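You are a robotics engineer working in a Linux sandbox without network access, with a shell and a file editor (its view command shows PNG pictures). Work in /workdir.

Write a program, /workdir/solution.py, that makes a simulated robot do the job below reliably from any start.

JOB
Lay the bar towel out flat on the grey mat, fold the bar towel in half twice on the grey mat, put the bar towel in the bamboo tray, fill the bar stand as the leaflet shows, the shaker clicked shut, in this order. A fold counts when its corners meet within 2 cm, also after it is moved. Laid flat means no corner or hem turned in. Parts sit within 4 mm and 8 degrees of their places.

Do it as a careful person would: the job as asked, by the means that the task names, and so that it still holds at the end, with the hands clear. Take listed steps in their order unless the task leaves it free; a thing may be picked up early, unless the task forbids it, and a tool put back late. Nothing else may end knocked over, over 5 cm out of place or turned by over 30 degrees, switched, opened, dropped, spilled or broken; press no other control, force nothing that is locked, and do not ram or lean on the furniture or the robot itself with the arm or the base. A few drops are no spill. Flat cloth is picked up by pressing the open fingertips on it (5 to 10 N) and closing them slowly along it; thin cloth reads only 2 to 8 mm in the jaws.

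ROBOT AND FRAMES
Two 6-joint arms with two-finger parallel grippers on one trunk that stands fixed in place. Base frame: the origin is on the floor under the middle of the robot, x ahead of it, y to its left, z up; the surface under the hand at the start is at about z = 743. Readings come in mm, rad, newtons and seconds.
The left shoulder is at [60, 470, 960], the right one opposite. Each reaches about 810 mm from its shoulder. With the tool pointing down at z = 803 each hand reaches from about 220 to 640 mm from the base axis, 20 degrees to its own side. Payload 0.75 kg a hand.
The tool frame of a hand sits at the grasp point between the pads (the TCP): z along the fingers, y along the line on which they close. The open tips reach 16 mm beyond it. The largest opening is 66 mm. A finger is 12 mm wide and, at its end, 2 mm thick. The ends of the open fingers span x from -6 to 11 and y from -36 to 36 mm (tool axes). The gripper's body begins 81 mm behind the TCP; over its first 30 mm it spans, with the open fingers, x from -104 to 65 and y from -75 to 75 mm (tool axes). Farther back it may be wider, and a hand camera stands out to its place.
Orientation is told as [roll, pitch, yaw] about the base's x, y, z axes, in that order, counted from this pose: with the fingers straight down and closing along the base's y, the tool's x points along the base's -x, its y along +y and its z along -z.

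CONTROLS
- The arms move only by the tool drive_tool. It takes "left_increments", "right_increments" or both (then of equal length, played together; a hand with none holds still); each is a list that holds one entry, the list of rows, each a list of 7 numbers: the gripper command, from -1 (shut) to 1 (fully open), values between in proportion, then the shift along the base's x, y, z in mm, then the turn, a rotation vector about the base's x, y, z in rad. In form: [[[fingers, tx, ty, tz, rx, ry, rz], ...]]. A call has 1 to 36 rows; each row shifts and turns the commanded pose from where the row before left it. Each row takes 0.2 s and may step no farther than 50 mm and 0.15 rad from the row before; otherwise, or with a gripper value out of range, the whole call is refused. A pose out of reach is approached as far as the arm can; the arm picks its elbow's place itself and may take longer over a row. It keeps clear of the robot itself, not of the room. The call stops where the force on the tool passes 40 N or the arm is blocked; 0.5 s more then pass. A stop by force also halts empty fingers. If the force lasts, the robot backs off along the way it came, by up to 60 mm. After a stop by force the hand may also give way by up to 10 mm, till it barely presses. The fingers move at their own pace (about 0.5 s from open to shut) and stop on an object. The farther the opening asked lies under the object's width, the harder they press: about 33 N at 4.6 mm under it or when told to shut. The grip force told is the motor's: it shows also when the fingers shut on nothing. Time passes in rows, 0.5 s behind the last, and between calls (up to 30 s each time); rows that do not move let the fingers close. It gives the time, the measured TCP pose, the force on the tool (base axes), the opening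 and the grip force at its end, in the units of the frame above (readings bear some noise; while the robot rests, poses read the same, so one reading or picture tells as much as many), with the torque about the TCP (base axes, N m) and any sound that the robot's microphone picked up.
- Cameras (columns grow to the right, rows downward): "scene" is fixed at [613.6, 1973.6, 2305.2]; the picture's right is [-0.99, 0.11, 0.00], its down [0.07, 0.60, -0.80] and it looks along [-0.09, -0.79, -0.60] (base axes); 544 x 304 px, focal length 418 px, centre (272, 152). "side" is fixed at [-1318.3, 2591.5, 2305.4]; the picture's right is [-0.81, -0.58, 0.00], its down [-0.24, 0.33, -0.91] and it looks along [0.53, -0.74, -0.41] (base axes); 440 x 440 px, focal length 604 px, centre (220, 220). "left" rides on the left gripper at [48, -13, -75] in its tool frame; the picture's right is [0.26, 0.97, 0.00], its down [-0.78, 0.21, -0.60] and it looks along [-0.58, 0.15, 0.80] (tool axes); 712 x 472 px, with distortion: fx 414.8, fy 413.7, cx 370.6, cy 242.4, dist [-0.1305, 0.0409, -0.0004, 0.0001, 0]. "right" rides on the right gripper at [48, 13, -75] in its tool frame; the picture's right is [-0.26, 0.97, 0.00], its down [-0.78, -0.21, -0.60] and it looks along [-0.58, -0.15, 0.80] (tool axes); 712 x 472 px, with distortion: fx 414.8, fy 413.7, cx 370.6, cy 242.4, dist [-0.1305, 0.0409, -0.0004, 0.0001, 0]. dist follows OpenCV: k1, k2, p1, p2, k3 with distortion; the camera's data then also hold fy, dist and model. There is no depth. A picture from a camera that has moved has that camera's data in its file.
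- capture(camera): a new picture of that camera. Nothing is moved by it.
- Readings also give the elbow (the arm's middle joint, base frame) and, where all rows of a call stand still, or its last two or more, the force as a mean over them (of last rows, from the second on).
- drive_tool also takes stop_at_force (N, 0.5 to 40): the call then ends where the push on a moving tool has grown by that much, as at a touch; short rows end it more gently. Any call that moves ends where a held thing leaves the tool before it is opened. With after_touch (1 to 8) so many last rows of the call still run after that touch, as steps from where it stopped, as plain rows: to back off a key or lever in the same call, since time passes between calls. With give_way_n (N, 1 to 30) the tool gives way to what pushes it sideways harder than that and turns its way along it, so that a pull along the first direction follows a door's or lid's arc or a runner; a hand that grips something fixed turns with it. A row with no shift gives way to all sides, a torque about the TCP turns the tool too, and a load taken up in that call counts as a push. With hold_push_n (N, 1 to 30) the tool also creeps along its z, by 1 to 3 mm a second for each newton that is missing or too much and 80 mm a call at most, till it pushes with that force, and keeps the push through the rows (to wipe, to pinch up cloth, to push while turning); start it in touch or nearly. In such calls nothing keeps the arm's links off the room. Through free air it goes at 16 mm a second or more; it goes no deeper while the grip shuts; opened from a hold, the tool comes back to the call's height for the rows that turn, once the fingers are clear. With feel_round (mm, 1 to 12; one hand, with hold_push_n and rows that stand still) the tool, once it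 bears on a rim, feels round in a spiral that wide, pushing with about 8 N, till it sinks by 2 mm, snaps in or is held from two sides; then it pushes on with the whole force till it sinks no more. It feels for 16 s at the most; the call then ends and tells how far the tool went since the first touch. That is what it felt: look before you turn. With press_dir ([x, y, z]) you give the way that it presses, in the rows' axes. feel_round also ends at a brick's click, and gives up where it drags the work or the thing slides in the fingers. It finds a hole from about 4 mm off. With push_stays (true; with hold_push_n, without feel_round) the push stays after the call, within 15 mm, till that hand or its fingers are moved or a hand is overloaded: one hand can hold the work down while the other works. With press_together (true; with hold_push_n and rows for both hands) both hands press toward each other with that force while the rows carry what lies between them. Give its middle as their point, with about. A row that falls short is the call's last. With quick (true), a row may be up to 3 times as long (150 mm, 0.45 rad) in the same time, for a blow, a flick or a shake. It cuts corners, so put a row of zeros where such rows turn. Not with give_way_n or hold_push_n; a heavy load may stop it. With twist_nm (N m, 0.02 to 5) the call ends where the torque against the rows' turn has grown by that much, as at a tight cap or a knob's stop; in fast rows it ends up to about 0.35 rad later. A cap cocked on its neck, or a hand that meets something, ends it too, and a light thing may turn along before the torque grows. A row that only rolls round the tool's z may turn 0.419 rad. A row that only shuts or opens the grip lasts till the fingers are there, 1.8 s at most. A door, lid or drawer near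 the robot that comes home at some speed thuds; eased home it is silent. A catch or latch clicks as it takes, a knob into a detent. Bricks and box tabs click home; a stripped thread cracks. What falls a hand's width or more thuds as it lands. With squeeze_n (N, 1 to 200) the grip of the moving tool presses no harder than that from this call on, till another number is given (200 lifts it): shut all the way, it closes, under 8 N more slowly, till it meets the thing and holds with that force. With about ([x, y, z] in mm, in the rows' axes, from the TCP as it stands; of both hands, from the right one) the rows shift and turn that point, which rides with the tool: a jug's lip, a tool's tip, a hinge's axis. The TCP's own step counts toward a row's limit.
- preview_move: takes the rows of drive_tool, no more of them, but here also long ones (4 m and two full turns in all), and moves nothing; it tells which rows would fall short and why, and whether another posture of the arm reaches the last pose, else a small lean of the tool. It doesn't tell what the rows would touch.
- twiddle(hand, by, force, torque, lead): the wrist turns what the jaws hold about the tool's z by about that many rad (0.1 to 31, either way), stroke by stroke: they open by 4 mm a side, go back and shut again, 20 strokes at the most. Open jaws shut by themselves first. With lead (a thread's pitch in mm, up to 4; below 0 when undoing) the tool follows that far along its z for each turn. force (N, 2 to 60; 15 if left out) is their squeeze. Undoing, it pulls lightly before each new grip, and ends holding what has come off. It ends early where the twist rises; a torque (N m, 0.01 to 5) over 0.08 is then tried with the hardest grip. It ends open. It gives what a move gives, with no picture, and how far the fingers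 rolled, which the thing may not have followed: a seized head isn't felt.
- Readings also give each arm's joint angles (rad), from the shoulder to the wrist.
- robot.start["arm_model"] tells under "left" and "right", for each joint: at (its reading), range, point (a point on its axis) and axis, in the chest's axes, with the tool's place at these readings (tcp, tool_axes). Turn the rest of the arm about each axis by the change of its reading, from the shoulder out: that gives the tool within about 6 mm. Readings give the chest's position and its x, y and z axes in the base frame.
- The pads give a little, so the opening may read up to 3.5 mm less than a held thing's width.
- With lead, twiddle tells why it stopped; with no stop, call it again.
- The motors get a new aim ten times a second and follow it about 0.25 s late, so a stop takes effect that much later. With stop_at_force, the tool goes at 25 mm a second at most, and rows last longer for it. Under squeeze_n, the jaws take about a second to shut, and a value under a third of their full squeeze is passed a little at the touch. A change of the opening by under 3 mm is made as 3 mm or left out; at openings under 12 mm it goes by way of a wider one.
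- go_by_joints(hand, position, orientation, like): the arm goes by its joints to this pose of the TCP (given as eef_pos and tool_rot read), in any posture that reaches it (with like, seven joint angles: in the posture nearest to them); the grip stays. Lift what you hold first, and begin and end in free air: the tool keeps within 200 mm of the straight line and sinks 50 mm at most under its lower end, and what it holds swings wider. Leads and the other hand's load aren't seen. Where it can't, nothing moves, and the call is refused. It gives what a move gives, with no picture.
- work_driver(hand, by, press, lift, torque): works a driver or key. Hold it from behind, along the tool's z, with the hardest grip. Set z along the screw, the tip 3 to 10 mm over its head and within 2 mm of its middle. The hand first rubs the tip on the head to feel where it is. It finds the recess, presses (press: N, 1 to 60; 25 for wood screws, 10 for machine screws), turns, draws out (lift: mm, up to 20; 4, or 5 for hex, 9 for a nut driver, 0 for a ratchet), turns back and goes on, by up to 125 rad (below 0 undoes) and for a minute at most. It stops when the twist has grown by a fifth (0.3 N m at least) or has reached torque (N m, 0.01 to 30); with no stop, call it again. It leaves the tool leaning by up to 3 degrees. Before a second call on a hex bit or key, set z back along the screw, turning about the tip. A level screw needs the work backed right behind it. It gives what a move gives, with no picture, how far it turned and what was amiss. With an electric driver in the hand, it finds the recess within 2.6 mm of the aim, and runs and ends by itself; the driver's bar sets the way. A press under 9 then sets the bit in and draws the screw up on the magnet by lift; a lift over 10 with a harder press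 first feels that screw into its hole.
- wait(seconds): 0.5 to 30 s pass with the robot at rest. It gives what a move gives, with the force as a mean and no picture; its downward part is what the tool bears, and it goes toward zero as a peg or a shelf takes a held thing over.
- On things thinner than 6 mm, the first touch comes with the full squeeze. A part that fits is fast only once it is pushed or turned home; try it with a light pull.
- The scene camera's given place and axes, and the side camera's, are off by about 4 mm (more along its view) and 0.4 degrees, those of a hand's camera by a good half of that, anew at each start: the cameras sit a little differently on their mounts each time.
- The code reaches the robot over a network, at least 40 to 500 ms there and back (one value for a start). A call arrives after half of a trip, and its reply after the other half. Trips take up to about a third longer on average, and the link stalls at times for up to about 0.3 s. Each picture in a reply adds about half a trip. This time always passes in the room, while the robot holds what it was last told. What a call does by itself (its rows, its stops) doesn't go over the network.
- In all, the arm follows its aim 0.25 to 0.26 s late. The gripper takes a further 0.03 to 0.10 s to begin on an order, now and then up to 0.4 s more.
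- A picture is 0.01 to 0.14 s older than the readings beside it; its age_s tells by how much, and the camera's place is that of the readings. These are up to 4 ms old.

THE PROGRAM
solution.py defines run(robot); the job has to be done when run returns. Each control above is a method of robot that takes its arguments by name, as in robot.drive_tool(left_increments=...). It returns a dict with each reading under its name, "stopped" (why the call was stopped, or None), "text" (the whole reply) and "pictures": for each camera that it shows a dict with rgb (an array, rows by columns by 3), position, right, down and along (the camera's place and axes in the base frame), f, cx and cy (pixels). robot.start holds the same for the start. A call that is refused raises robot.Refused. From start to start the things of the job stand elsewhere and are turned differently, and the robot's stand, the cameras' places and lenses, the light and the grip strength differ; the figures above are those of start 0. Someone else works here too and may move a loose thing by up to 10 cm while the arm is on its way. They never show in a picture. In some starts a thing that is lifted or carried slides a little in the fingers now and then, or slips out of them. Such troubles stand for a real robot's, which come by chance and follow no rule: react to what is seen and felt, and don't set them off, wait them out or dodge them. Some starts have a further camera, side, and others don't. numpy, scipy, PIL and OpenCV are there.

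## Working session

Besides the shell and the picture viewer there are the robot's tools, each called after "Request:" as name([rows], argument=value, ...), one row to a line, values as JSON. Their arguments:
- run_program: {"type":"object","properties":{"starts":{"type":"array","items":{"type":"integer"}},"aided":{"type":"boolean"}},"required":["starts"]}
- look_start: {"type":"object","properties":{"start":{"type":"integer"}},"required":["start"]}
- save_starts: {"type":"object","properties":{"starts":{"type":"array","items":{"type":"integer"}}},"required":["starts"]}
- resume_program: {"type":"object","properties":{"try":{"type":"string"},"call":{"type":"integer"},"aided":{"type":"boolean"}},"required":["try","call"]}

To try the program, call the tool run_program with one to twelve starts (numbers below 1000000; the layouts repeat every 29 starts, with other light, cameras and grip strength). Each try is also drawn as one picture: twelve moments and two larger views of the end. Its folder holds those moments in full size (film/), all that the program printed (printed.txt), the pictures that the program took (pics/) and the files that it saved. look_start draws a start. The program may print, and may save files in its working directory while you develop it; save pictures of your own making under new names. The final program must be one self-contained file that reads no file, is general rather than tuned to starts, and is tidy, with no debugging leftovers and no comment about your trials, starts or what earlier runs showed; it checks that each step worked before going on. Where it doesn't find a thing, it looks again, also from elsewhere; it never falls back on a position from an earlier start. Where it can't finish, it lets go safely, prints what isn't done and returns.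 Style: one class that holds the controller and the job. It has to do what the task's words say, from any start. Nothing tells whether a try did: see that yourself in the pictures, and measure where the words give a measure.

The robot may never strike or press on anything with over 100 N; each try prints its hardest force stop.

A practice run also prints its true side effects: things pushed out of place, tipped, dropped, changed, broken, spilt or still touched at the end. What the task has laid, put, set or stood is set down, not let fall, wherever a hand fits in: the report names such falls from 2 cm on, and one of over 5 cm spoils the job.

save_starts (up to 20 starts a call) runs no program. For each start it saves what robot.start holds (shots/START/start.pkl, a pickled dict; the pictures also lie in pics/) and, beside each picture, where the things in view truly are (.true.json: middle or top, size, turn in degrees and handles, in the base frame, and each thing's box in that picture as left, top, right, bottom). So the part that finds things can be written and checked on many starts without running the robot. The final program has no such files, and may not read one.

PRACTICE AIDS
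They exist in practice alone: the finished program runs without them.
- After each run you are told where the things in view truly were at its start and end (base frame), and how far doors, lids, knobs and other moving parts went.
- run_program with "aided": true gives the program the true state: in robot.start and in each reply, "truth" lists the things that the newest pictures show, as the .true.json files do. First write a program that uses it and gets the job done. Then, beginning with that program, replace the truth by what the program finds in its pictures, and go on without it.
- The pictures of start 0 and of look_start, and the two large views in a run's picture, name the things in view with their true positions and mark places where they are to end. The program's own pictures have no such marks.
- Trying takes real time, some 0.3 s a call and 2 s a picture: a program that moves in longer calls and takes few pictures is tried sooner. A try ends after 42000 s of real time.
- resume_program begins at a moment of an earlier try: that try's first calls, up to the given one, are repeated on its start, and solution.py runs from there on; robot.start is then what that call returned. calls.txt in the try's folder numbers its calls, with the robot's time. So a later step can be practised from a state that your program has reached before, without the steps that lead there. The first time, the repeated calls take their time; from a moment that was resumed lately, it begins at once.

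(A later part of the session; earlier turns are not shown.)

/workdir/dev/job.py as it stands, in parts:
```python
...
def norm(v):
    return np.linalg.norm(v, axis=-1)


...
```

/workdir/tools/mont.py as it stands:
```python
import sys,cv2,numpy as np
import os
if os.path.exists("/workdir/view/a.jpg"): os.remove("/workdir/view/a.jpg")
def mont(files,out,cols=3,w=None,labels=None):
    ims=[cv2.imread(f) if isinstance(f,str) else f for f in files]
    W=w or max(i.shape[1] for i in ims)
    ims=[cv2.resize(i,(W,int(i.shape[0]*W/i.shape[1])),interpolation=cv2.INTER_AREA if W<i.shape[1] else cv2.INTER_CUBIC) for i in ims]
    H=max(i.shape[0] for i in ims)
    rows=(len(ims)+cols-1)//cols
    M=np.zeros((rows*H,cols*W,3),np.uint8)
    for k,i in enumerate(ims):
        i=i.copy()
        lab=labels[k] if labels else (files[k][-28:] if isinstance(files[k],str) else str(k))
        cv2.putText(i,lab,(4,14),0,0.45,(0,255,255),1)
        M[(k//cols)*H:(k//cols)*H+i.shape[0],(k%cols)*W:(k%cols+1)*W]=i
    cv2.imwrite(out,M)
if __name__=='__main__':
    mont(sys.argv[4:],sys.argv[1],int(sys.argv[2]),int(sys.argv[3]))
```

Request:
run_program(starts=[307,291,292,293,294,295,296,297,298,299,300,301])

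```text
start 307: the program ran to its end; ended at 1000 s after 590 calls; force stops 0; side effects: none; picture: runs/133_start307/film.png
truly, at the start (base frame, mm): bar towel middle [609.0, -342.0, 760.0], its own corners [[611.0, -411.0, 742.0], [710.0, -365.0, 766.0], [672.0, -256.0, 741.0], [541.0, -413.0, 741.0]], 20% lying open; grey mat top [406.0, -30.0, 743.0], turned -90.0 degrees; towel tray top [338.0, -458.0, 746.0], turned -87.0 degrees; bamboo bar stand middle [532.0, 350.0, 755.0], turned -72.0 degrees; gold shaker tin middle [287.0, 490.0, 790.0], turned 93.0 degrees; gold jigger middle [262.0, 321.0, 777.0], turned -91.0 degrees; small bitters bottle middle [359.0, 367.0, 785.0], turned -136.0 degrees; wooden muddler middle [225.0, 385.0, 802.0], turned -88.0 degrees; gold strainer dome middle [379.0, 497.0, 764.0], turned -46.0 degrees; gold shaker cap middle [394.0, 255.0, 751.0], turned 43.0 degrees; bamboo tray middle [338.0, -458.0, 751.0], turned -87.0 degrees
truly, at the end (base frame, mm): bar towel middle [343.0, -456.0, 750.0], its own corners [[401.0, -369.0, 753.0], [398.0, -359.0, 755.0], [397.0, -364.0, 749.0], [400.0, -363.0, 747.0]], 26% lying open; grey mat top [406.0, -30.0, 743.0], turned -90.0 degrees; towel tray top [338.0, -458.0, 746.0], turned -87.0 degrees; bamboo bar stand middle [533.0, 351.0, 755.0], turned -73.0 degrees; gold shaker tin middle [512.0, 421.0, 798.0], turned 81.0 degrees; gold jigger middle [531.0, 358.0, 785.0], turned 51.0 degrees; small bitters bottle middle [547.0, 308.0, 793.0], turned -70.0 degrees; wooden muddler middle [560.0, 265.0, 810.0], turned -136.0 degrees; gold strainer dome middle [512.0, 421.0, 865.0], turned -58.0 degrees; gold shaker cap middle [512.0, 421.0, 887.0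], turned 72.0 degrees; bamboo tray middle [338.0, -458.0, 751.0], turned -87.0 degrees

start 291: the program ran to its end; ended at 705 s after 426 calls; force stops 0; side effects: none; picture: runs/133_start291/film.png
truly, at the start (base frame, mm): bar towel middle [650.0, -393.0, 761.0], its own corners [[687.0, -448.0, 741.0], [747.0, -376.0, 745.0], [728.0, -349.0, 749.0], [567.0, -476.0, 741.0]], 19% lying open; grey mat top [456.0, -30.0, 743.0], turned -90.0 degrees; towel tray top [389.0, -443.0, 746.0], turned -94.0 degrees; bamboo bar stand middle [540.0, 317.0, 755.0], turned -4.0 degrees; gold shaker tin middle [551.0, 453.0, 790.0], turned -63.0 degrees; gold jigger middle [271.0, 284.0, 777.0], turned -27.0 degrees; small bitters bottle middle [371.0, 284.0, 785.0], turned 106.0 degrees; wooden muddler middle [351.0, 413.0, 802.0], turned -104.0 degrees; gold strainer dome middle [380.0, 490.0, 764.0], turned -163.0 degrees; gold shaker cap middle [298.0, 353.0, 751.0], turned 153.0 degrees; leaflet middle [771.0, 246.0, 873.0], turned -91.0 degrees; bamboo tray middle [389.0, -443.0, 751.0], turned -94.0 degrees
truly, at the end (base frame, mm): bar towel middle [390.0, -453.0, 749.0], its own corners [[462.0, -368.0, 748.0], [463.0, -369.0, 747.0], [460.0, -370.0, 752.0], [462.0, -370.0, 750.0]], 26% lying open; grey mat top [456.0, -30.0, 743.0], turned -90.0 degrees; towel tray top [388.0, -446.0, 746.0], turned -93.0 degrees; bamboo bar stand middle [541.0, 317.0, 755.0], turned -4.0 degrees; gold shaker tin middle [467.0, 321.0, 798.0], turned -79.0 degrees; gold jigger middle [534.0, 317.0, 785.0], turned -160.0 degrees; small bitters bottle middle [584.0, 313.0, 793.0], turned -2.0 degrees; wooden muddler middle [630.0, 310.0, 810.0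], turned -97.0 degrees; gold strainer dome middle [467.0, 321.0, 865.0], turned -97.0 degrees; gold shaker cap middle [467.0, 321.0, 887.0], turned -141.0 degrees; bamboo tray middle [388.0, -446.0, 751.0], turned -93.0 degrees

start 292: the program ran to its end; ended at 851 s after 509 calls; force stops 0; side effects: none; picture: runs/133_start292/film.png
truly, at the start (base frame, mm): bar towel middle [650.0, -303.0, 761.0], its own corners [[672.0, -366.0, 741.0], [760.0, -320.0, 753.0], [725.0, -247.0, 741.0], [558.0, -358.0, 741.0]], 18% lying open; grey mat top [456.0, 20.0, 743.0], turned -90.0 degrees; towel tray top [409.0, -406.0, 746.0], turned -90.0 degrees; bamboo bar stand middle [585.0, 359.0, 755.0], turned -103.0 degrees; gold shaker tin middle [473.0, 456.0, 790.0], turned 80.0 degrees; gold jigger middle [283.0, 460.0, 777.0], turned -109.0 degrees; small bitters bottle middle [424.0, 367.0, 785.0], turned -136.0 degrees; wooden muddler middle [399.0, 477.0, 802.0], turned -111.0 degrees; gold strainer dome middle [332.0, 303.0, 764.0], turned 111.0 degrees; gold shaker cap middle [343.0, 389.0, 751.0], turned 114.0 degrees; bamboo tray middle [409.0, -406.0, 751.0], turned -90.0 degrees
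truly, at the end (base frame, mm): bar towel middle [400.0, -422.0, 749.0], its own corners [[459.0, -330.0, 749.0], [459.0, -331.0, 747.0], [464.0, -333.0, 751.0], [462.0, -327.0, 750.0]], 26% lying open; grey mat top [456.0, 20.0, 743.0], turned -90.0 degrees; towel tray top [409.0, -412.0, 746.0], turned -89.0 degrees; bamboo bar stand middle [585.0, 359.0, 755.0], turned -103.0 degrees; gold shaker tin middle [603.0, 430.0, 798.0], turned -60.0 degrees; gold jigger middle [589.0, 367.0, 785.0], turned -28.0 degrees; small bitters bottle middle [577.0, 317.0, 793.0], turned -102.0 degrees; wooden muddler middle [566.0, 271.0, 810.0], turned 152.0 degrees; gold strainer dome middle [603.0, 430.0, 865.0], turned 140.0 degrees; gold shaker cap middle [603.0, 430.0, 887.0], turned 100.0 degrees; bamboo tray middle [409.0, -412.0, 751.0], turned -89.0 degrees

start 293: the program ran to its end; ended at 936 s after 565 calls; force stops 0; side effects: none; picture: runs/133_start293/film.png
truly, at the start (base frame, mm): bar towel middle [665.0, -371.0, 761.0], its own corners [[697.0, -425.0, 742.0], [770.0, -352.0, 757.0], [742.0, -324.0, 757.0], [605.0, -469.0, 741.0]], 20% lying open; grey mat top [456.0, -30.0, 743.0], turned -90.0 degrees; towel tray top [378.0, -436.0, 746.0], turned -92.0 degrees; bamboo bar stand middle [557.0, 428.0, 755.0], turned -5.0 degrees; gold shaker tin middle [366.0, 462.0, 790.0], turned -98.0 degrees; gold jigger middle [291.0, 447.0, 777.0], turned -27.0 degrees; small bitters bottle middle [355.0, 279.0, 785.0], turned -124.0 degrees; wooden muddler middle [297.0, 386.0, 802.0], turned -73.0 degrees; gold strainer dome middle [438.0, 319.0, 764.0], turned -104.0 degrees; gold shaker cap middle [544.0, 309.0, 751.0],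 turned 163.0 degrees; bamboo tray middle [378.0, -436.0, 751.0], turned -92.0 degrees
truly, at the end (base frame, mm): bar towel middle [382.0, -437.0, 750.0], its own corners [[449.0, -356.0, 754.0], [444.0, -346.0, 750.0], [446.0, -347.0, 748.0], [446.0, -349.0, 747.0]], 27% lying open; grey mat top [456.0, -30.0, 743.0], turned -90.0 degrees; towel tray top [377.0, -439.0, 746.0], turned -92.0 degrees; bamboo bar stand middle [557.0, 428.0, 755.0], turned -5.0 degrees; gold shaker tin middle [484.0, 435.0, 798.0], turned -104.0 degrees; gold jigger middle [549.0, 428.0, 785.0], turned 178.0 degrees; small bitters bottle middle [601.0, 424.0, 793.0], turned -5.0 degrees; wooden muddler middle [645.0, 420.0, 810.0], turned -62.0 degrees; gold strainer dome middle [484.0, 435.0, 865.0], turned -86.0 degrees; gold shaker cap middle [484.0, 435.0, 887.0], turned -179.0 degrees; bamboo tray middle [377.0, -439.0, 751.0], turned -92.0 degrees

start 294: the program ran to its end; ended at 720 s after 433 calls; force stops 0; side effects: none; picture: runs/133_start294/film.png
truly, at the start (base frame, mm): bar towel middle [574.0, -377.0, 762.0], its own corners [[602.0, -438.0, 741.0], [679.0, -386.0, 752.0], [619.0, -339.0, 783.0], [503.0, -465.0, 741.0]], 20% lying open; grey mat top [406.0, 20.0, 743.0], turned -90.0 degrees; towel tray top [351.0, -410.0, 746.0], turned -87.0 degrees; bamboo bar stand middle [532.0, 439.0, 755.0], turned -79.0 degrees; gold shaker tin middle [321.0, 516.0, 790.0], turned 97.0 degrees; gold jigger middle [304.0, 293.0, 777.0], turned -1.0 degrees; small bitters bottle middle [261.0, 349.0, 785.0], turned -117.0 degrees; wooden muddler middle [323.0, 364.0, 802.0], turned -93.0 degrees; gold strainer dome middle [423.0,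 384.0, 764.0], turned 87.0 degrees; gold shaker cap middle [534.0, 273.0, 751.0], turned 31.0 degrees; bamboo tray middle [351.0, -410.0, 751.0], turned -87.0 degrees
truly, at the end (base frame, mm): bar towel middle [357.0, -425.0, 750.0], its own corners [[417.0, -335.0, 749.0], [418.0, -334.0, 747.0], [421.0, -336.0, 751.0], [419.0, -330.0, 750.0]], 26% lying open; grey mat top [406.0, 20.0, 743.0], turned -90.0 degrees; towel tray top [351.0, -413.0, 746.0], turned -87.0 degrees; bamboo bar stand middle [531.0, 439.0, 755.0], turned -79.0 degrees; gold shaker tin middle [518.0, 511.0, 798.0], turned 98.0 degrees; small bitters bottle middle [540.0, 394.0, 793.0], turned -77.0 degrees; wooden muddler middle [548.0, 351.0, 810.0], turned -147.0 degrees; gold strainer dome middle [518.0, 511.0, 865.0], turned 130.0 degrees; gold shaker cap middle [518.0, 511.0, 887.0], turned 114.0 degrees; bamboo tray middle [351.0, -413.0, 751.0], turned -87.0 degrees

start 295: the program ran to its end; ended at 1098 s after 579 calls; force stops 0; side effects: none; picture: runs/133_start295/film.png
truly, at the start (base frame, mm): bar towel middle [648.0, -414.0, 763.0], its own corners [[668.0, -487.0, 741.0], [753.0, -436.0, 752.0], [682.0, -336.0, 747.0], [584.0, -461.0, 741.0]], 17% lying open; grey mat top [456.0, -30.0, 743.0], turned -90.0 degrees; towel tray top [393.0, -449.0, 746.0], turned -91.0 degrees; bamboo bar stand middle [605.0, 335.0, 755.0], turned 99.0 degrees; gold shaker tin middle [467.0, 451.0, 790.0], turned -12.0 degrees; gold jigger middle [337.0, 256.0, 777.0], turned -60.0 degrees; small bitters bottle middle [395.0, 447.0, 785.0], turned 121.0 degrees; wooden muddler middle [410.0, 381.0, 802.0], turned -84.0 degrees; gold strainer dome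 middle [499.0, 337.0, 764.0], turned -81.0 degrees; gold shaker cap middle [308.0, 390.0, 751.0], turned 180.0 degrees; bamboo tray middle [393.0, -449.0, 751.0], turned -91.0 degrees
truly, at the end (base frame, mm): bar towel middle [396.0, -460.0, 750.0], its own corners [[459.0, -372.0, 763.0], [446.0, -383.0, 759.0], [459.0, -371.0, 754.0], [459.0, -372.0, 752.0]], 25% lying open; grey mat top [456.0, -30.0, 743.0], turned -90.0 degrees; towel tray top [393.0, -449.0, 746.0], turned -91.0 degrees; bamboo bar stand middle [605.0, 335.0, 755.0], turned 99.0 degrees; gold shaker tin middle [618.0, 261.0, 798.0], turned -50.0 degrees; gold jigger middle [607.0, 327.0, 785.0], turned -112.0 degrees; small bitters bottle middle [599.0, 378.0, 793.0], turned 98.0 degrees; wooden muddler middle [591.0, 423.0, 810.0], turned -143.0 degrees; gold strainer dome middle [618.0, 261.0, 865.0], turned -112.0 degrees; gold shaker cap middle [618.0, 261.0, 887.0], turned 131.0 degrees; bamboo tray middle [393.0, -449.0, 751.0], turned -91.0 degrees

start 296: the program ran to its end; ended at 872 s after 521 calls; force stops 0; side effects: none; picture: runs/133_start296/film.png
truly, at the start (base frame, mm): bar towel middle [617.0, -292.0, 762.0], its own corners [[663.0, -353.0, 744.0], [723.0, -285.0, 747.0], [682.0, -233.0, 741.0], [563.0, -387.0, 741.0]], 20% lying open; grey mat top [406.0, 20.0, 743.0], turned -90.0 degrees; towel tray top [324.0, -401.0, 746.0], turned -88.0 degrees; bamboo bar stand middle [582.0, 407.0, 755.0], turned -80.0 degrees; gold shaker tin middle [344.0, 326.0, 790.0], turned 48.0 degrees; gold jigger middle [258.0, 311.0, 777.0], turned 94.0 degrees; small bitters bottle middle [446.0, 416.0, 785.0], turned 11.0 degrees; wooden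 muddler middle [310.0, 413.0, 802.0], turned -106.0 degrees; gold strainer dome middle [389.0, 539.0, 764.0], turned 156.0 degrees; gold shaker cap middle [480.0, 283.0, 751.0], turned 127.0 degrees; bamboo tray middle [324.0, -401.0, 751.0], turned -88.0 degrees
truly, at the end (base frame, mm): bar towel middle [329.0, -406.0, 750.0], its own corners [[390.0, -317.0, 749.0], [391.0, -315.0, 747.0], [395.0, -322.0, 752.0], [391.0, -310.0, 750.0]], 27% lying open; grey mat top [406.0, 20.0, 743.0], turned -90.0 degrees; towel tray top [323.0, -409.0, 746.0], turned -88.0 degrees; bamboo bar stand middle [582.0, 407.0, 755.0], turned -80.0 degrees; gold shaker tin middle [571.0, 479.0, 798.0], turned 72.0 degrees; gold jigger middle [580.0, 415.0, 785.0], turned -116.0 degrees; small bitters bottle middle [590.0, 363.0, 793.0], turned -80.0 degrees; wooden muddler middle [597.0, 319.0, 810.0], turned -172.0 degrees; gold strainer dome middle [571.0, 479.0, 865.0], turned 145.0 degrees; gold shaker cap middle [571.0, 479.0, 887.0], turned 151.0 degrees; bamboo tray middle [323.0, -409.0, 751.0], turned -88.0 degrees

start 297: the program ran to its end; ended at 1122 s after 580 calls; force stops 0; side effects: none; picture: runs/133_start297/film.png
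truly, at the start (base frame, mm): bar towel middle [628.0, -363.0, 759.0], its own corners [[649.0, -423.0, 741.0], [735.0, -376.0, 762.0], [731.0, -336.0, 753.0], [536.0, -448.0, 741.0]], 22% lying open; grey mat top [406.0, -30.0, 743.0], turned -90.0 degrees; towel tray top [331.0, -431.0, 746.0], turned -87.0 degrees; bamboo bar stand middle [560.0, 375.0, 755.0], turned -62.0 degrees; gold shaker tin middle [309.0, 459.0, 790.0], turned 8.0 degrees; gold jigger middle [305.0, 235.0, 777.0], turned 109.0 degrees; small bitters bottle middle [520.0, 221.0, 785.0], turned 57.0 degrees; wooden muddler middle [285.0, 357.0, 802.0], turned -82.0 degrees; gold strainer dome middle [362.0, 344.0, 764.0], turned -34.0 degrees; gold shaker cap middle [275.0, 307.0, 751.0], turned -90.0 degrees; bamboo tray middle [331.0, -431.0, 751.0], turned -87.0 degrees
truly, at the end (base frame, mm): bar towel middle [339.0, -428.0, 750.0], its own corners [[402.0, -338.0, 747.0], [404.0, -341.0, 749.0], [402.0, -330.0, 751.0], [406.0, -347.0, 751.0]], 27% lying open; grey mat top [406.0, -30.0, 743.0], turned -90.0 degrees; towel tray top [331.0, -431.0, 746.0], turned -87.0 degrees; bamboo bar stand middle [562.0, 375.0, 755.0], turned -61.0 degrees; gold shaker tin middle [528.0, 440.0, 798.0], turned 4.0 degrees; gold jigger middle [559.0, 382.0, 785.0], turned -102.0 degrees; small bitters bottle middle [584.0, 336.0, 793.0], turned -62.0 degrees; wooden muddler middle [605.0, 297.0, 810.0], turned -114.0 degrees; gold strainer dome middle [528.0, 440.0, 865.0], turned 21.0 degrees; gold shaker cap middle [528.0, 440.0, 887.0], turned -139.0 degrees; bamboo tray middle [331.0, -431.0, 751.0], turned -87.0 degrees

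start 298: the program ran to its end; ended at 1287 s after 730 calls; force stops 0; side effects: none; picture: runs/133_start298/film.png
truly, at the start (base frame, mm): bar towel middle [627.0, -422.0, 761.0], its own corners [[629.0, -484.0, 741.0], [732.0, -465.0, 750.0], [615.0, -340.0, 744.0], [592.0, -467.0, 741.0]], 18% lying open; grey mat top [456.0, -30.0, 743.0], turned -90.0 degrees; towel tray top [404.0, -452.0, 746.0], turned -91.0 degrees; bamboo bar stand middle [592.0, 238.0, 755.0], turned -8.0 degrees; gold shaker tin middle [385.0, 305.0, 790.0], turned -3.0 degrees; gold jigger middle [288.0, 280.0, 777.0], turned 5.0 degrees; small bitters bottle middle [445.0, 404.0, 785.0], turned -172.0 degrees; wooden muddler middle [355.0, 376.0, 802.0], turned -86.0 degrees; gold strainer dome middle [325.0, 478.0, 764.0], turned 13.0 degrees; gold shaker cap middle [478.0, 338.0, 751.0], turned 125.0 degrees; bamboo tray middle [404.0, -452.0, 751.0], turned -91.0 degrees
truly, at the end (base frame, mm): bar towel middle [402.0, -460.0, 750.0], its own corners [[472.0, -375.0, 759.0], [469.0, -373.0, 758.0], [464.0, -373.0, 748.0], [463.0, -372.0, 747.0]], 26% lying open; grey mat top [456.0, -30.0, 743.0], turned -90.0 degrees; towel tray top [404.0, -452.0, 746.0], turned -91.0 degrees; bamboo bar stand middle [592.0, 238.0, 755.0], turned -8.0 degrees; gold shaker tin middle [519.0, 248.0, 798.0], turned 11.0 degrees; gold jigger middle [585.0, 239.0, 785.0], turned -149.0 degrees; small bitters bottle middle [636.0, 232.0, 793.0], turned -6.0 degrees; wooden muddler middle [680.0, 226.0, 810.0], turned -115.0 degrees; gold strainer dome middle [519.0, 248.0, 865.0], turned -24.0 degrees; gold shaker cap middle [519.0, 248.0, 887.0], turned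 118.0 degrees; bamboo tray middle [404.0, -452.0, 751.0], turned -91.0 degrees

start 299: the program ran to its end; ended at 829 s after 576 calls; force stops 0; side effects: none; picture: runs/133_start299/film.png
truly, at the start (base frame, mm): bar towel middle [655.0, -443.0, 762.0], its own corners [[687.0, -516.0, 741.0], [755.0, -463.0, 749.0], [722.0, -380.0, 741.0], [576.0, -517.0, 741.0]], 20% lying open; grey mat top [456.0, -30.0, 743.0], turned -90.0 degrees; towel tray top [390.0, -433.0, 746.0], turned -93.0 degrees; bamboo bar stand middle [623.0, 327.0, 755.0], turned -71.0 degrees; gold shaker tin middle [477.0, 483.0, 790.0], turned 171.0 degrees; gold jigger middle [407.0, 300.0, 777.0], turned -139.0 degrees; small bitters bottle middle [298.0, 330.0, 785.0], turned -141.0 degrees; wooden muddler middle [306.0, 410.0, 802.0], turned -61.0 degrees; gold strainer dome middle [427.0, 388.0, 764.0], turned 90.0 degrees; gold shaker cap middle [484.0, 257.0, 751.0], turned 93.0 degrees; bamboo tray middle [390.0, -433.0, 751.0], turned -93.0 degrees
truly, at the end (base frame, mm): bar towel middle [393.0, -446.0, 750.0], its own corners [[458.0, -359.0, 749.0], [458.0, -359.0, 747.0], [459.0, -357.0, 752.0], [460.0, -353.0, 750.0]], 27% lying open; grey mat top [456.0, -30.0, 743.0], turned -90.0 degrees; towel tray top [389.0, -438.0, 746.0], turned -92.0 degrees; bamboo bar stand middle [624.0, 327.0, 755.0], turned -71.0 degrees; gold shaker tin middle [600.0, 397.0, 798.0], turned 164.0 degrees; gold jigger middle [622.0, 333.0, 785.0], turned -14.0 degrees; small bitters bottle middle [639.0, 285.0, 793.0], turned -70.0 degrees; wooden muddler middle [653.0, 242.0, 810.0], turned -85.0 degrees; gold strainer dome middle [600.0, 397.0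, 865.0], turned 96.0 degrees; gold shaker cap middle [600.0, 397.0, 887.0], turned 110.0 degrees; bamboo tray middle [389.0, -438.0, 751.0], turned -92.0 degrees

start 300: the program ran to its end; ended at 945 s after 522 calls; force stops 0; side effects: none; picture: runs/133_start300/film.png
truly, at the start (base frame, mm): bar towel middle [662.0, -362.0, 759.0], its own corners [[685.0, -411.0, 743.0], [769.0, -362.0, 745.0], [746.0, -364.0, 790.0], [574.0, -445.0, 741.0]], 21% lying open; grey mat top [456.0, -30.0, 743.0], turned -90.0 degrees; towel tray top [392.0, -456.0, 746.0], turned -84.0 degrees; bamboo bar stand middle [593.0, 341.0, 755.0], turned -101.0 degrees; gold shaker tin middle [478.0, 426.0, 790.0], turned -110.0 degrees; gold jigger middle [294.0, 503.0, 777.0], turned 93.0 degrees; small bitters bottle middle [360.0, 346.0, 785.0], turned 105.0 degrees; wooden muddler middle [344.0, 284.0, 802.0], turned -74.0 degrees; gold strainer dome middle [440.0, 265.0, 764.0], turned 35.0 degrees; gold shaker cap middle [333.0, 210.0, 751.0], turned 11.0 degrees
truly, at the end (base frame, mm): bar towel middle [396.0, -458.0, 749.0], its own corners [[438.0, -358.0, 751.0], [437.0, -357.0, 749.0], [448.0, -365.0, 752.0], [444.0, -358.0, 754.0]], 26% lying open; grey mat top [456.0, -30.0, 743.0], turned -90.0 degrees; towel tray top [392.0, -458.0, 746.0], turned -84.0 degrees; bamboo bar stand middle [593.0, 341.0, 755.0], turned -101.0 degrees; gold shaker tin middle [609.0, 414.0, 798.0], turned -110.0 degrees; gold jigger middle [596.0, 349.0, 785.0], turned 165.0 degrees; small bitters bottle middle [585.0, 299.0, 793.0], turned -102.0 degrees; wooden muddler middle [577.0, 252.0, 810.0], turned -134.0 degrees; gold strainer dome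 middle [609.0, 414.0, 865.0], turned 90.0 degrees; gold shaker cap middle [609.0, 414.0, 887.0], turned -29.0 degrees; bamboo tray middle [392.0, -458.0, 751.0], turned -84.0 degrees

start 301: the program ran to its end; ended at 726 s after 440 calls; force stops 0; side effects: none; picture: runs/133_start301/film.png
truly, at the start (base frame, mm): bar towel middle [650.0, -357.0, 762.0], its own corners [[675.0, -433.0, 741.0], [757.0, -393.0, 748.0], [674.0, -303.0, 741.0], [595.0, -428.0, 741.0]], 18% lying open; grey mat top [456.0, -30.0, 743.0], turned -90.0 degrees; towel tray top [388.0, -423.0, 746.0], turned -95.0 degrees; bamboo bar stand middle [594.0, 351.0, 755.0], turned -60.0 degrees; gold shaker tin middle [416.0, 327.0, 790.0], turned 157.0 degrees; gold jigger middle [312.0, 456.0, 777.0], turned 147.0 degrees; small bitters bottle middle [401.0, 407.0, 785.0], turned -33.0 degrees; wooden muddler middle [285.0, 332.0, 802.0], turned -114.0 degrees; gold strainer dome middle [419.0, 497.0, 764.0], turned 111.0 degrees; gold shaker cap middle [416.0, 228.0, 751.0], turned -117.0 degrees; bamboo tray middle [388.0, -423.0, 751.0], turned -95.0 degrees
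truly, at the end (base frame, mm): bar towel middle [390.0, -420.0, 749.0], its own corners [[463.0, -338.0, 748.0], [463.0, -339.0, 747.0], [463.0, -347.0, 750.0], [460.0, -330.0, 749.0]], 26% lying open; grey mat top [456.0, -30.0, 743.0], turned -90.0 degrees; towel tray top [388.0, -423.0, 746.0], turned -95.0 degrees; bamboo bar stand middle [594.0, 351.0, 755.0], turned -60.0 degrees; gold shaker tin middle [558.0, 416.0, 798.0], turned 174.0 degrees; gold jigger middle [590.0, 359.0, 785.0], turned -87.0 degrees; small bitters bottle middle [617.0, 313.0, 793.0], turned -61.0 degrees; wooden muddler middle [639.0, 275.0, 810.0], turned -138.0 degrees; gold strainer dome middle [558.0, 416.0, 865.0], turned 99.0 degrees; gold shaker cap middle [558.0, 416.0, 887.0], turned -87.0 degrees; bamboo tray middle [388.0, -423.0, 751.0], turned -95.0 degrees
```

```bash
cd /workdir; python3 tools/ov.py 133; python3 tools/layers.py '133_*'; for s in 307 291 292 293 294 295 296 297 298 299 300 301; do echo "== $s"; cat runs/133_start$s/printed.txt | head -10; done
```

```text
== 307
== 291
== 292
== 293
== 294
== 295
== 296
== 297
== 298
== 299
== 300
== 301Traceback (most recent call last):
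  File "/workdir/tools/ov.py", line 5, in <module>
    for l in open(d+'/out.txt'):
             ~~~~^^^^^^^^^^^^^^
FileNotFoundError: [Errno 2] No such file or directory: '/workdir/runs/133_start291/out.txt'
Traceback (most recent call last):
  File "/workdir/tools/layers.py", line 5, in <module>
    L=open(d+'/out.txt').read().split('\n')
      ~~~~^^^^^^^^^^^^^^
FileNotFoundError: [Errno 2] No such file or directory: '/workdir/runs/133_start291/out.txt'
```

View /workdir/runs/133_start294/film.png

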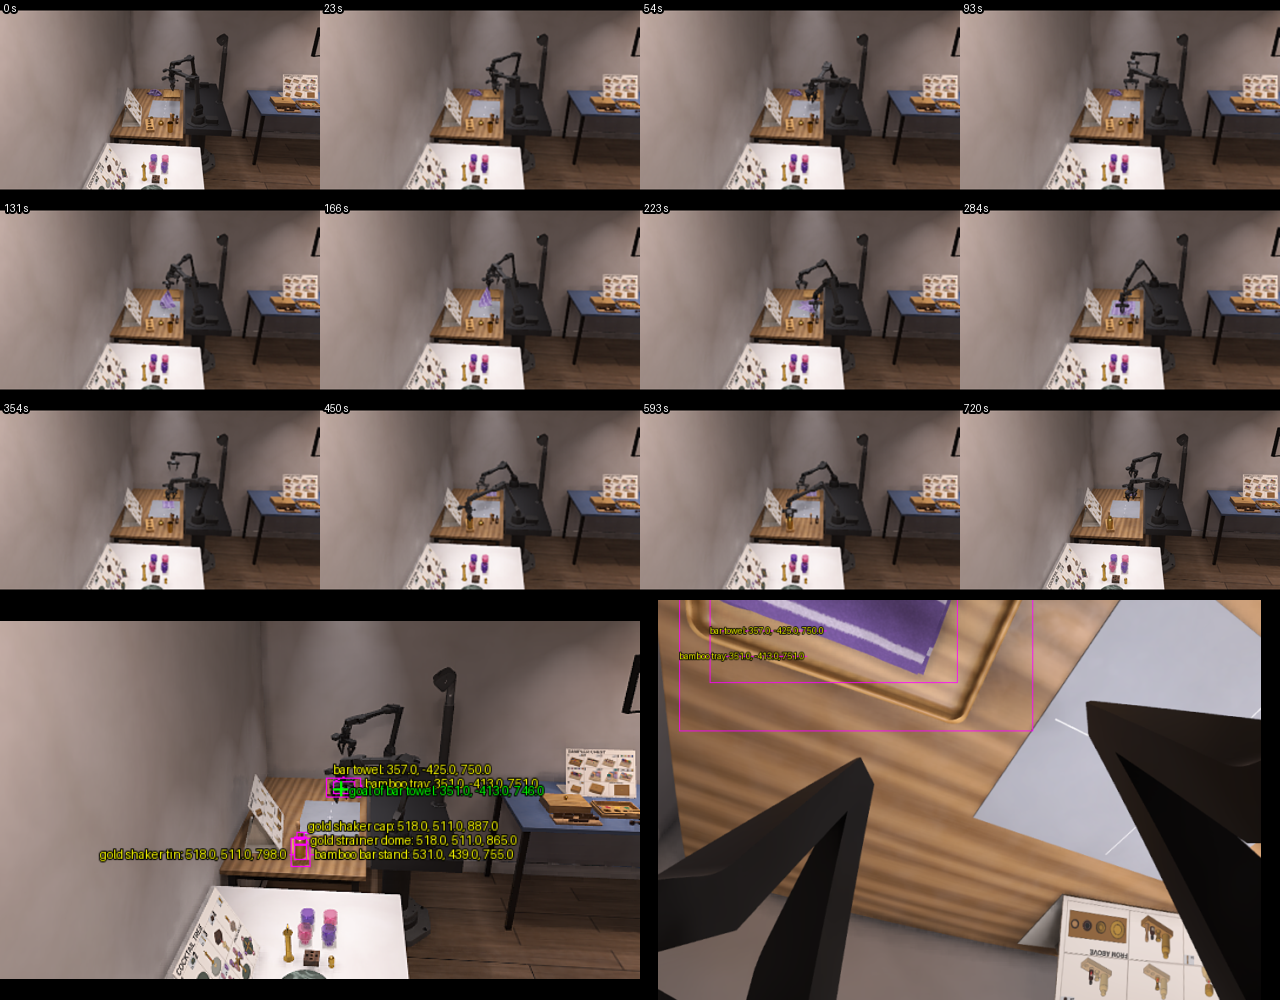

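View /workdir/runs/133_start307/film.png

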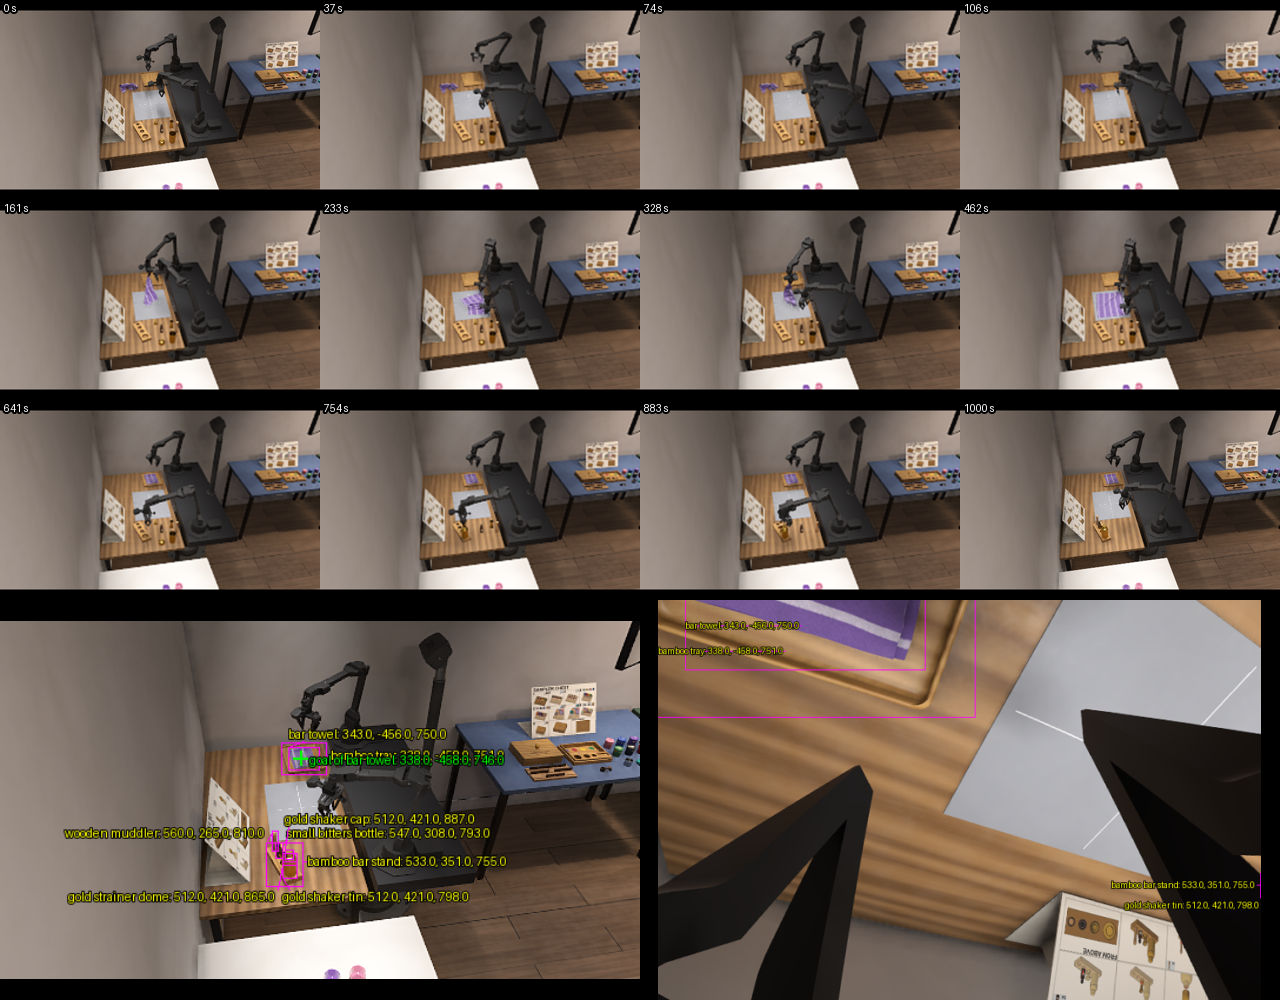

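```bash
cd /workdir && ls runs/133_start294 runs/133_start294/pics | tail -20; head -c 1200 runs/133_start294/calls.txt; echo; cat > /tmp/m133.py <<'E'
import numpy as np, itertools
D={307:([[401,-369,753],[398,-359,755],[397,-364,749],[400,-363,747]],(533,351,-73),[(512,421),(531,358),(547,308),(560,265)]),
291:([[462,-368,748],[463,-369,747],[460,-370,752],[462,-370,750]],(541,317,-4),[(467,321),(534,317),(584,313),(630,310)]),
292:([[459,-330,749],[459,-331,747],[464,-333,751],[462,-327,750]],(585,359,-103),[(603,430),(589,367),(577,317),(566,271)]),
293:([[449,-356,754],[444,-346,750],[446,-347,748],[446,-349,747]],(557,428,-5),[(484,435),(549,428),(601,424),(645,420)]),
294:([[417,-335,749],[418,-334,747],[421,-336,751],[419,-330,750]],(531,439,-79),[(518,511),(np.nan,np.nan),(540,394),(548,351)]),
295:([[459,-372,763],[446,-383,759],[459,-371,754],[459,-372,752]],(605,335,99),[(618,261),(607,327),(599,378),(591,423)]),
296:([[390,-317,749],[391,-315,747],[395,-322,752],[391,-310,750]],(582,407,-80),[(571,479),(580,415),(590,363),(597,319)]),
297:([[402,-338,747],[404,-341,749],[402,-330,751],[406,-347,751]],(562,375,-61),[(528,440),(559,382),(584,336),(605,297)]),
298:([[472,-375,759],[469,-373,758],[464,-373,748],[463,-372,747]],(592,238,-8),[(519,248),(585,239),(636,232),(680,226)]),
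299:([[458,-359,749],[458,-359,747],[459,-357,752],[460,-353,750]],(624,327,-71),[(600,397),(622,333),(639,285),(653,242)]),
300:([[438,-358,751],[437,-357,749],[448,-365,752],[444,-358,754]],(593,341,-101),[(609,414),(596,349),(585,299),(577,252)]),
301:([[463,-338,748],[463,-339,747],[463,-347,750],[460,-330,749]],(594,351,-60),[(558,416),(590,359),(617,313),(639,275)])}
for s,(c,(x,y,t),P) in D.items():
    c=np.array(c,float); d=max(np.linalg.norm(a-b) for a,b in itertools.combinations(c,2))
    t=np.radians(t); u=np.array([np.cos(t),np.sin(t)]); v=np.array([-u[1],u[0]])
    print(s,'corners %.1f'%d,[(round(float((np.array(p)-[x,y])@u),1),round(float((np.array(p)-[x,y])@v),1)) for p in P])
E
python3 /tmp/m133.py
```

```text
402_left.json
402_left.png
404_left.json
404_left.png
419_right.json
419_right.png
420_left.json
420_left.png
438_left.json
438_left.png
440_left.json
440_left.png
442_left.json
442_left.png
458_right.json
458_right.png
459_left.json
459_left.png
477_left.json
477_left.png
1 2.1 s drive_tool
2 2.1 s capture
3 2.2 s capture
4 3.9 s drive_tool
5 5.7 s drive_tool
6 5.7 s capture
7 7.9 s drive_tool
8 8.0 s capture
9 9.3 s drive_tool
10 9.4 s capture
11 10.8 s drive_tool
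12 10.9 s capture
13 12.3 s drive_tool
14 12.3 s capture
15 14.3 s drive_tool
16 14.4 s capture
17 17.4 s drive_tool
18 17.4 s capture
19 20.0 s drive_tool
20 20.1 s capture
21 23.2 s drive_tool
22 23.3 s capture
23 25.1 s drive_tool
24 25.1 s capture
25 27.3 s drive_tool
26 27.4 s capture
27 29.4 s drive_tool
28 29.4 s capture
29 31.0 s drive_tool
30 32.3 s drive_tool
31 32.4 s capture
32 34.4 s drive_tool
33 34.4 s capture
34 36.0 s drive_tool
35 36.1 s capture
36 37.5 s drive_tool
37 37.5 s capture
38 39.0 s drive_tool
39 39.1 s capture
40 41.1 s drive_tool
41 41.1 s capture
42 44.1 s drive_tool
43 44.2 s capture
44 47.7 s drive_tool
45 47.7 s capture
46 50.7 s drive_tool
47 50.8 s capture
48 52.4 s drive_tool
49 52.4 s capture
50 54.4 s drive_tool
51 54.5 s capture
52 56.2 s drive_tool
53 56.3 s capture
54 60.4 s drive_tool
55 63.6 s drive_tool
56 63.6 s capture
57 67.2 s drive_tool
58 67.3 s capture
59 69.2 s drive_tool
60 69.3 s capture
61 72.1 s drive_tool
62 72.1 s capture
63 87.0
307 corners 10.6 [(-73.1, 0.4), (-7.3, 0.1), (45.2, 0.8), (90.1, 0.7)]
291 corners 5.9 [(-74.1, -1.2), (-7.0, -0.5), (43.2, -1.0), (89.3, -0.8)]
292 corners 6.7 [(-73.2, 1.6), (-8.7, 2.1), (42.7, 1.7), (90.0, 1.3)]
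293 corners 11.9 [(-73.3, 0.6), (-8.0, -0.7), (44.2, -0.1), (88.4, -0.3)]
294 corners 6.4 [(-73.2, 1.0), (nan, nan), (45.9, 0.2), (89.6, -0.1)]
295 corners 18.4 [(-75.1, -1.3), (-8.2, -0.7), (43.4, -0.8), (89.1, 0.1)]
296 corners 12.8 [(-72.8, 1.7), (-8.2, -0.6), (44.7, 0.2), (89.3, -0.5)]
297 corners 17.5 [(-73.3, 1.8), (-7.6, 0.8), (44.8, 0.3), (89.1, -0.2)]
298 corners 15.3 [(-73.7, -0.3), (-7.1, 0.0), (44.4, 0.2), (88.8, 0.4)]
299 corners 7.0 [(-74.0, 0.1), (-6.3, 0.1), (44.6, 0.5), (89.8, -0.3)]
300 corners 13.9 [(-74.7, 1.8), (-8.4, 1.4), (42.8, 0.2), (90.4, 1.3)]
301 corners 17.3 [(-74.3, 1.3), (-8.9, 0.5), (44.4, 0.9), (88.3, 1.0)]
```

```bash
cd /workdir && cat tools/pu.py; for s in 307 291 292 293 294 295 296 297 298 299 300 301; do echo "== $s"; grep -iE "thud|slip|left the|leaves|lost|fell" runs/133_start$s/calls.txt | cut -c1-220 | head; done
```

```text
# pu.py cols width run_S:n[,n..] : pictures of an unaided run (pics numbering)
import sys,glob,cv2; sys.path[:0]=['/workdir/tools']
from mont import mont
ims=[];L=[]
for a in sys.argv[3:]:
    r,ns=a.split(':'); r=r.replace('_','_start')
    for n in ns.split(','):
        for f in glob.glob(f'/workdir/runs/{r}/pics/{int(n):03d}_*.png'):
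            ims.append(cv2.imread(f)[::-1,::-1].copy()); L.append(f.split('start')[1][:-4])
mont(ims,'/workdir/view/a.jpg',int(sys.argv[1]),int(sys.argv[2]),L)
== 307
== 291
== 292
== 293
== 294
== 295
== 296
== 297
== 298
== 299
== 300
== 301
```

```bash
cd /workdir && ls runs/133_start294; ls runs/133_start294/pics/*.png | tail -22 | xargs -n1 basename | tr '\n' ' '; python3 tools/pu.py 3 520 133_294:420,458,459,477,419,440; for s in 307 291 292 293 294 295 296 297 298 299 300 301; do echo "$s $(ls runs/133_start$s/pics/*.png | wc -l)"; done; cat tools/replay.py
```

```text
calls.txt
film
film.png
pics
printed.txt
solution.py
321_left.png 336_right.png 337_left.png 352_left.png 356_left.png 371_right.png 372_left.png 391_left.png 393_left.png 395_left.png 397_left.png 400_left.png 402_left.png 404_left.png 419_right.png 420_left.png 438_left.png 440_left.png 442_left.png 458_right.png 459_left.png 477_left.png 307 125
291 95
292 109
293 120
294 97
295 130
296 115
297 121
298 157
299 122
300 121
301 100
# replay.py FILE RUN_startS.. : run a built solution against a recorded dev run; reports the first differing call
import os; os.environ['OMP_NUM_THREADS']='1'; os.environ['OPENBLAS_NUM_THREADS']='1'
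import sys,pickle,glob,json,cv2,numpy as np,importlib.util
cv2.setNumThreads(1)
sp=importlib.util.spec_from_file_location('sol',sys.argv[1]); sol=importlib.util.module_from_spec(sp); sp.loader.exec_module(sol)
class Stop(BaseException): pass
def pic(f): return dict({k:np.array(v) if isinstance(v,list) else v for k,v in json.load(open(f[:-4]+'.json')).items()},rgb=cv2.imread(f)[...,::-1].copy())
class R:
    class Refused(Exception): pass
    def __init__(s,d):
        f=open(d+'/calls.pkl','rb'); s.C=[]
        while True:
            try: s.C.append(pickle.load(f))
            except EOFError: break
        s.P=[p for p in sorted(glob.glob(d+'/pics/*.png'),key=lambda p:int(os.path.basename(p).split('_')[0])) if '/000_' not in p]
        s.P=list(zip(sorted(int(f[:4]) for f in os.listdir(d+'/v')),s.P))
        s.start=dict(s.C.pop(0)[3],pictures={h:pic(f'{d}/pics/000_{h}.png') for h in('left','right')},text=''); s.worst=0; s.n=0
    def capture(s,camera):
        n,p=s.P.pop(0)
        if camera not in p or s.C and n>s.C[0][0]: raise Stop(f'camera differs {p}')
        return {'pictures':{camera:pic(p)}}
    def drive_tool(s,**k):
        if not s.C: raise Stop('more calls than recorded')
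        n,_,K,o=s.C.pop(0); s.P=[p for p in s.P if p[0]>n]
        if set(k)!=set(K) or any(np.shape(k[a])!=np.shape(K[a]) for a in k): raise Stop(f'call {n} differs in form')
        e=max(np.abs(np.array(k[a],float)-K[a]).max() for a in k); s.worst=max(s.worst,e)
        if e>0.3: raise Stop(f'call {n} differs by {e:.2f}')
        return dict(o,text='')
for d in sys.argv[2:]:
    r=R('/workdir/runs/'+d)
    try: sol.run(r); print(d,'same to the end; left',len(r.C),'worst',round(r.worst,4))
    except Stop as e: print(d,e,'worst',round(r.worst,4))
```

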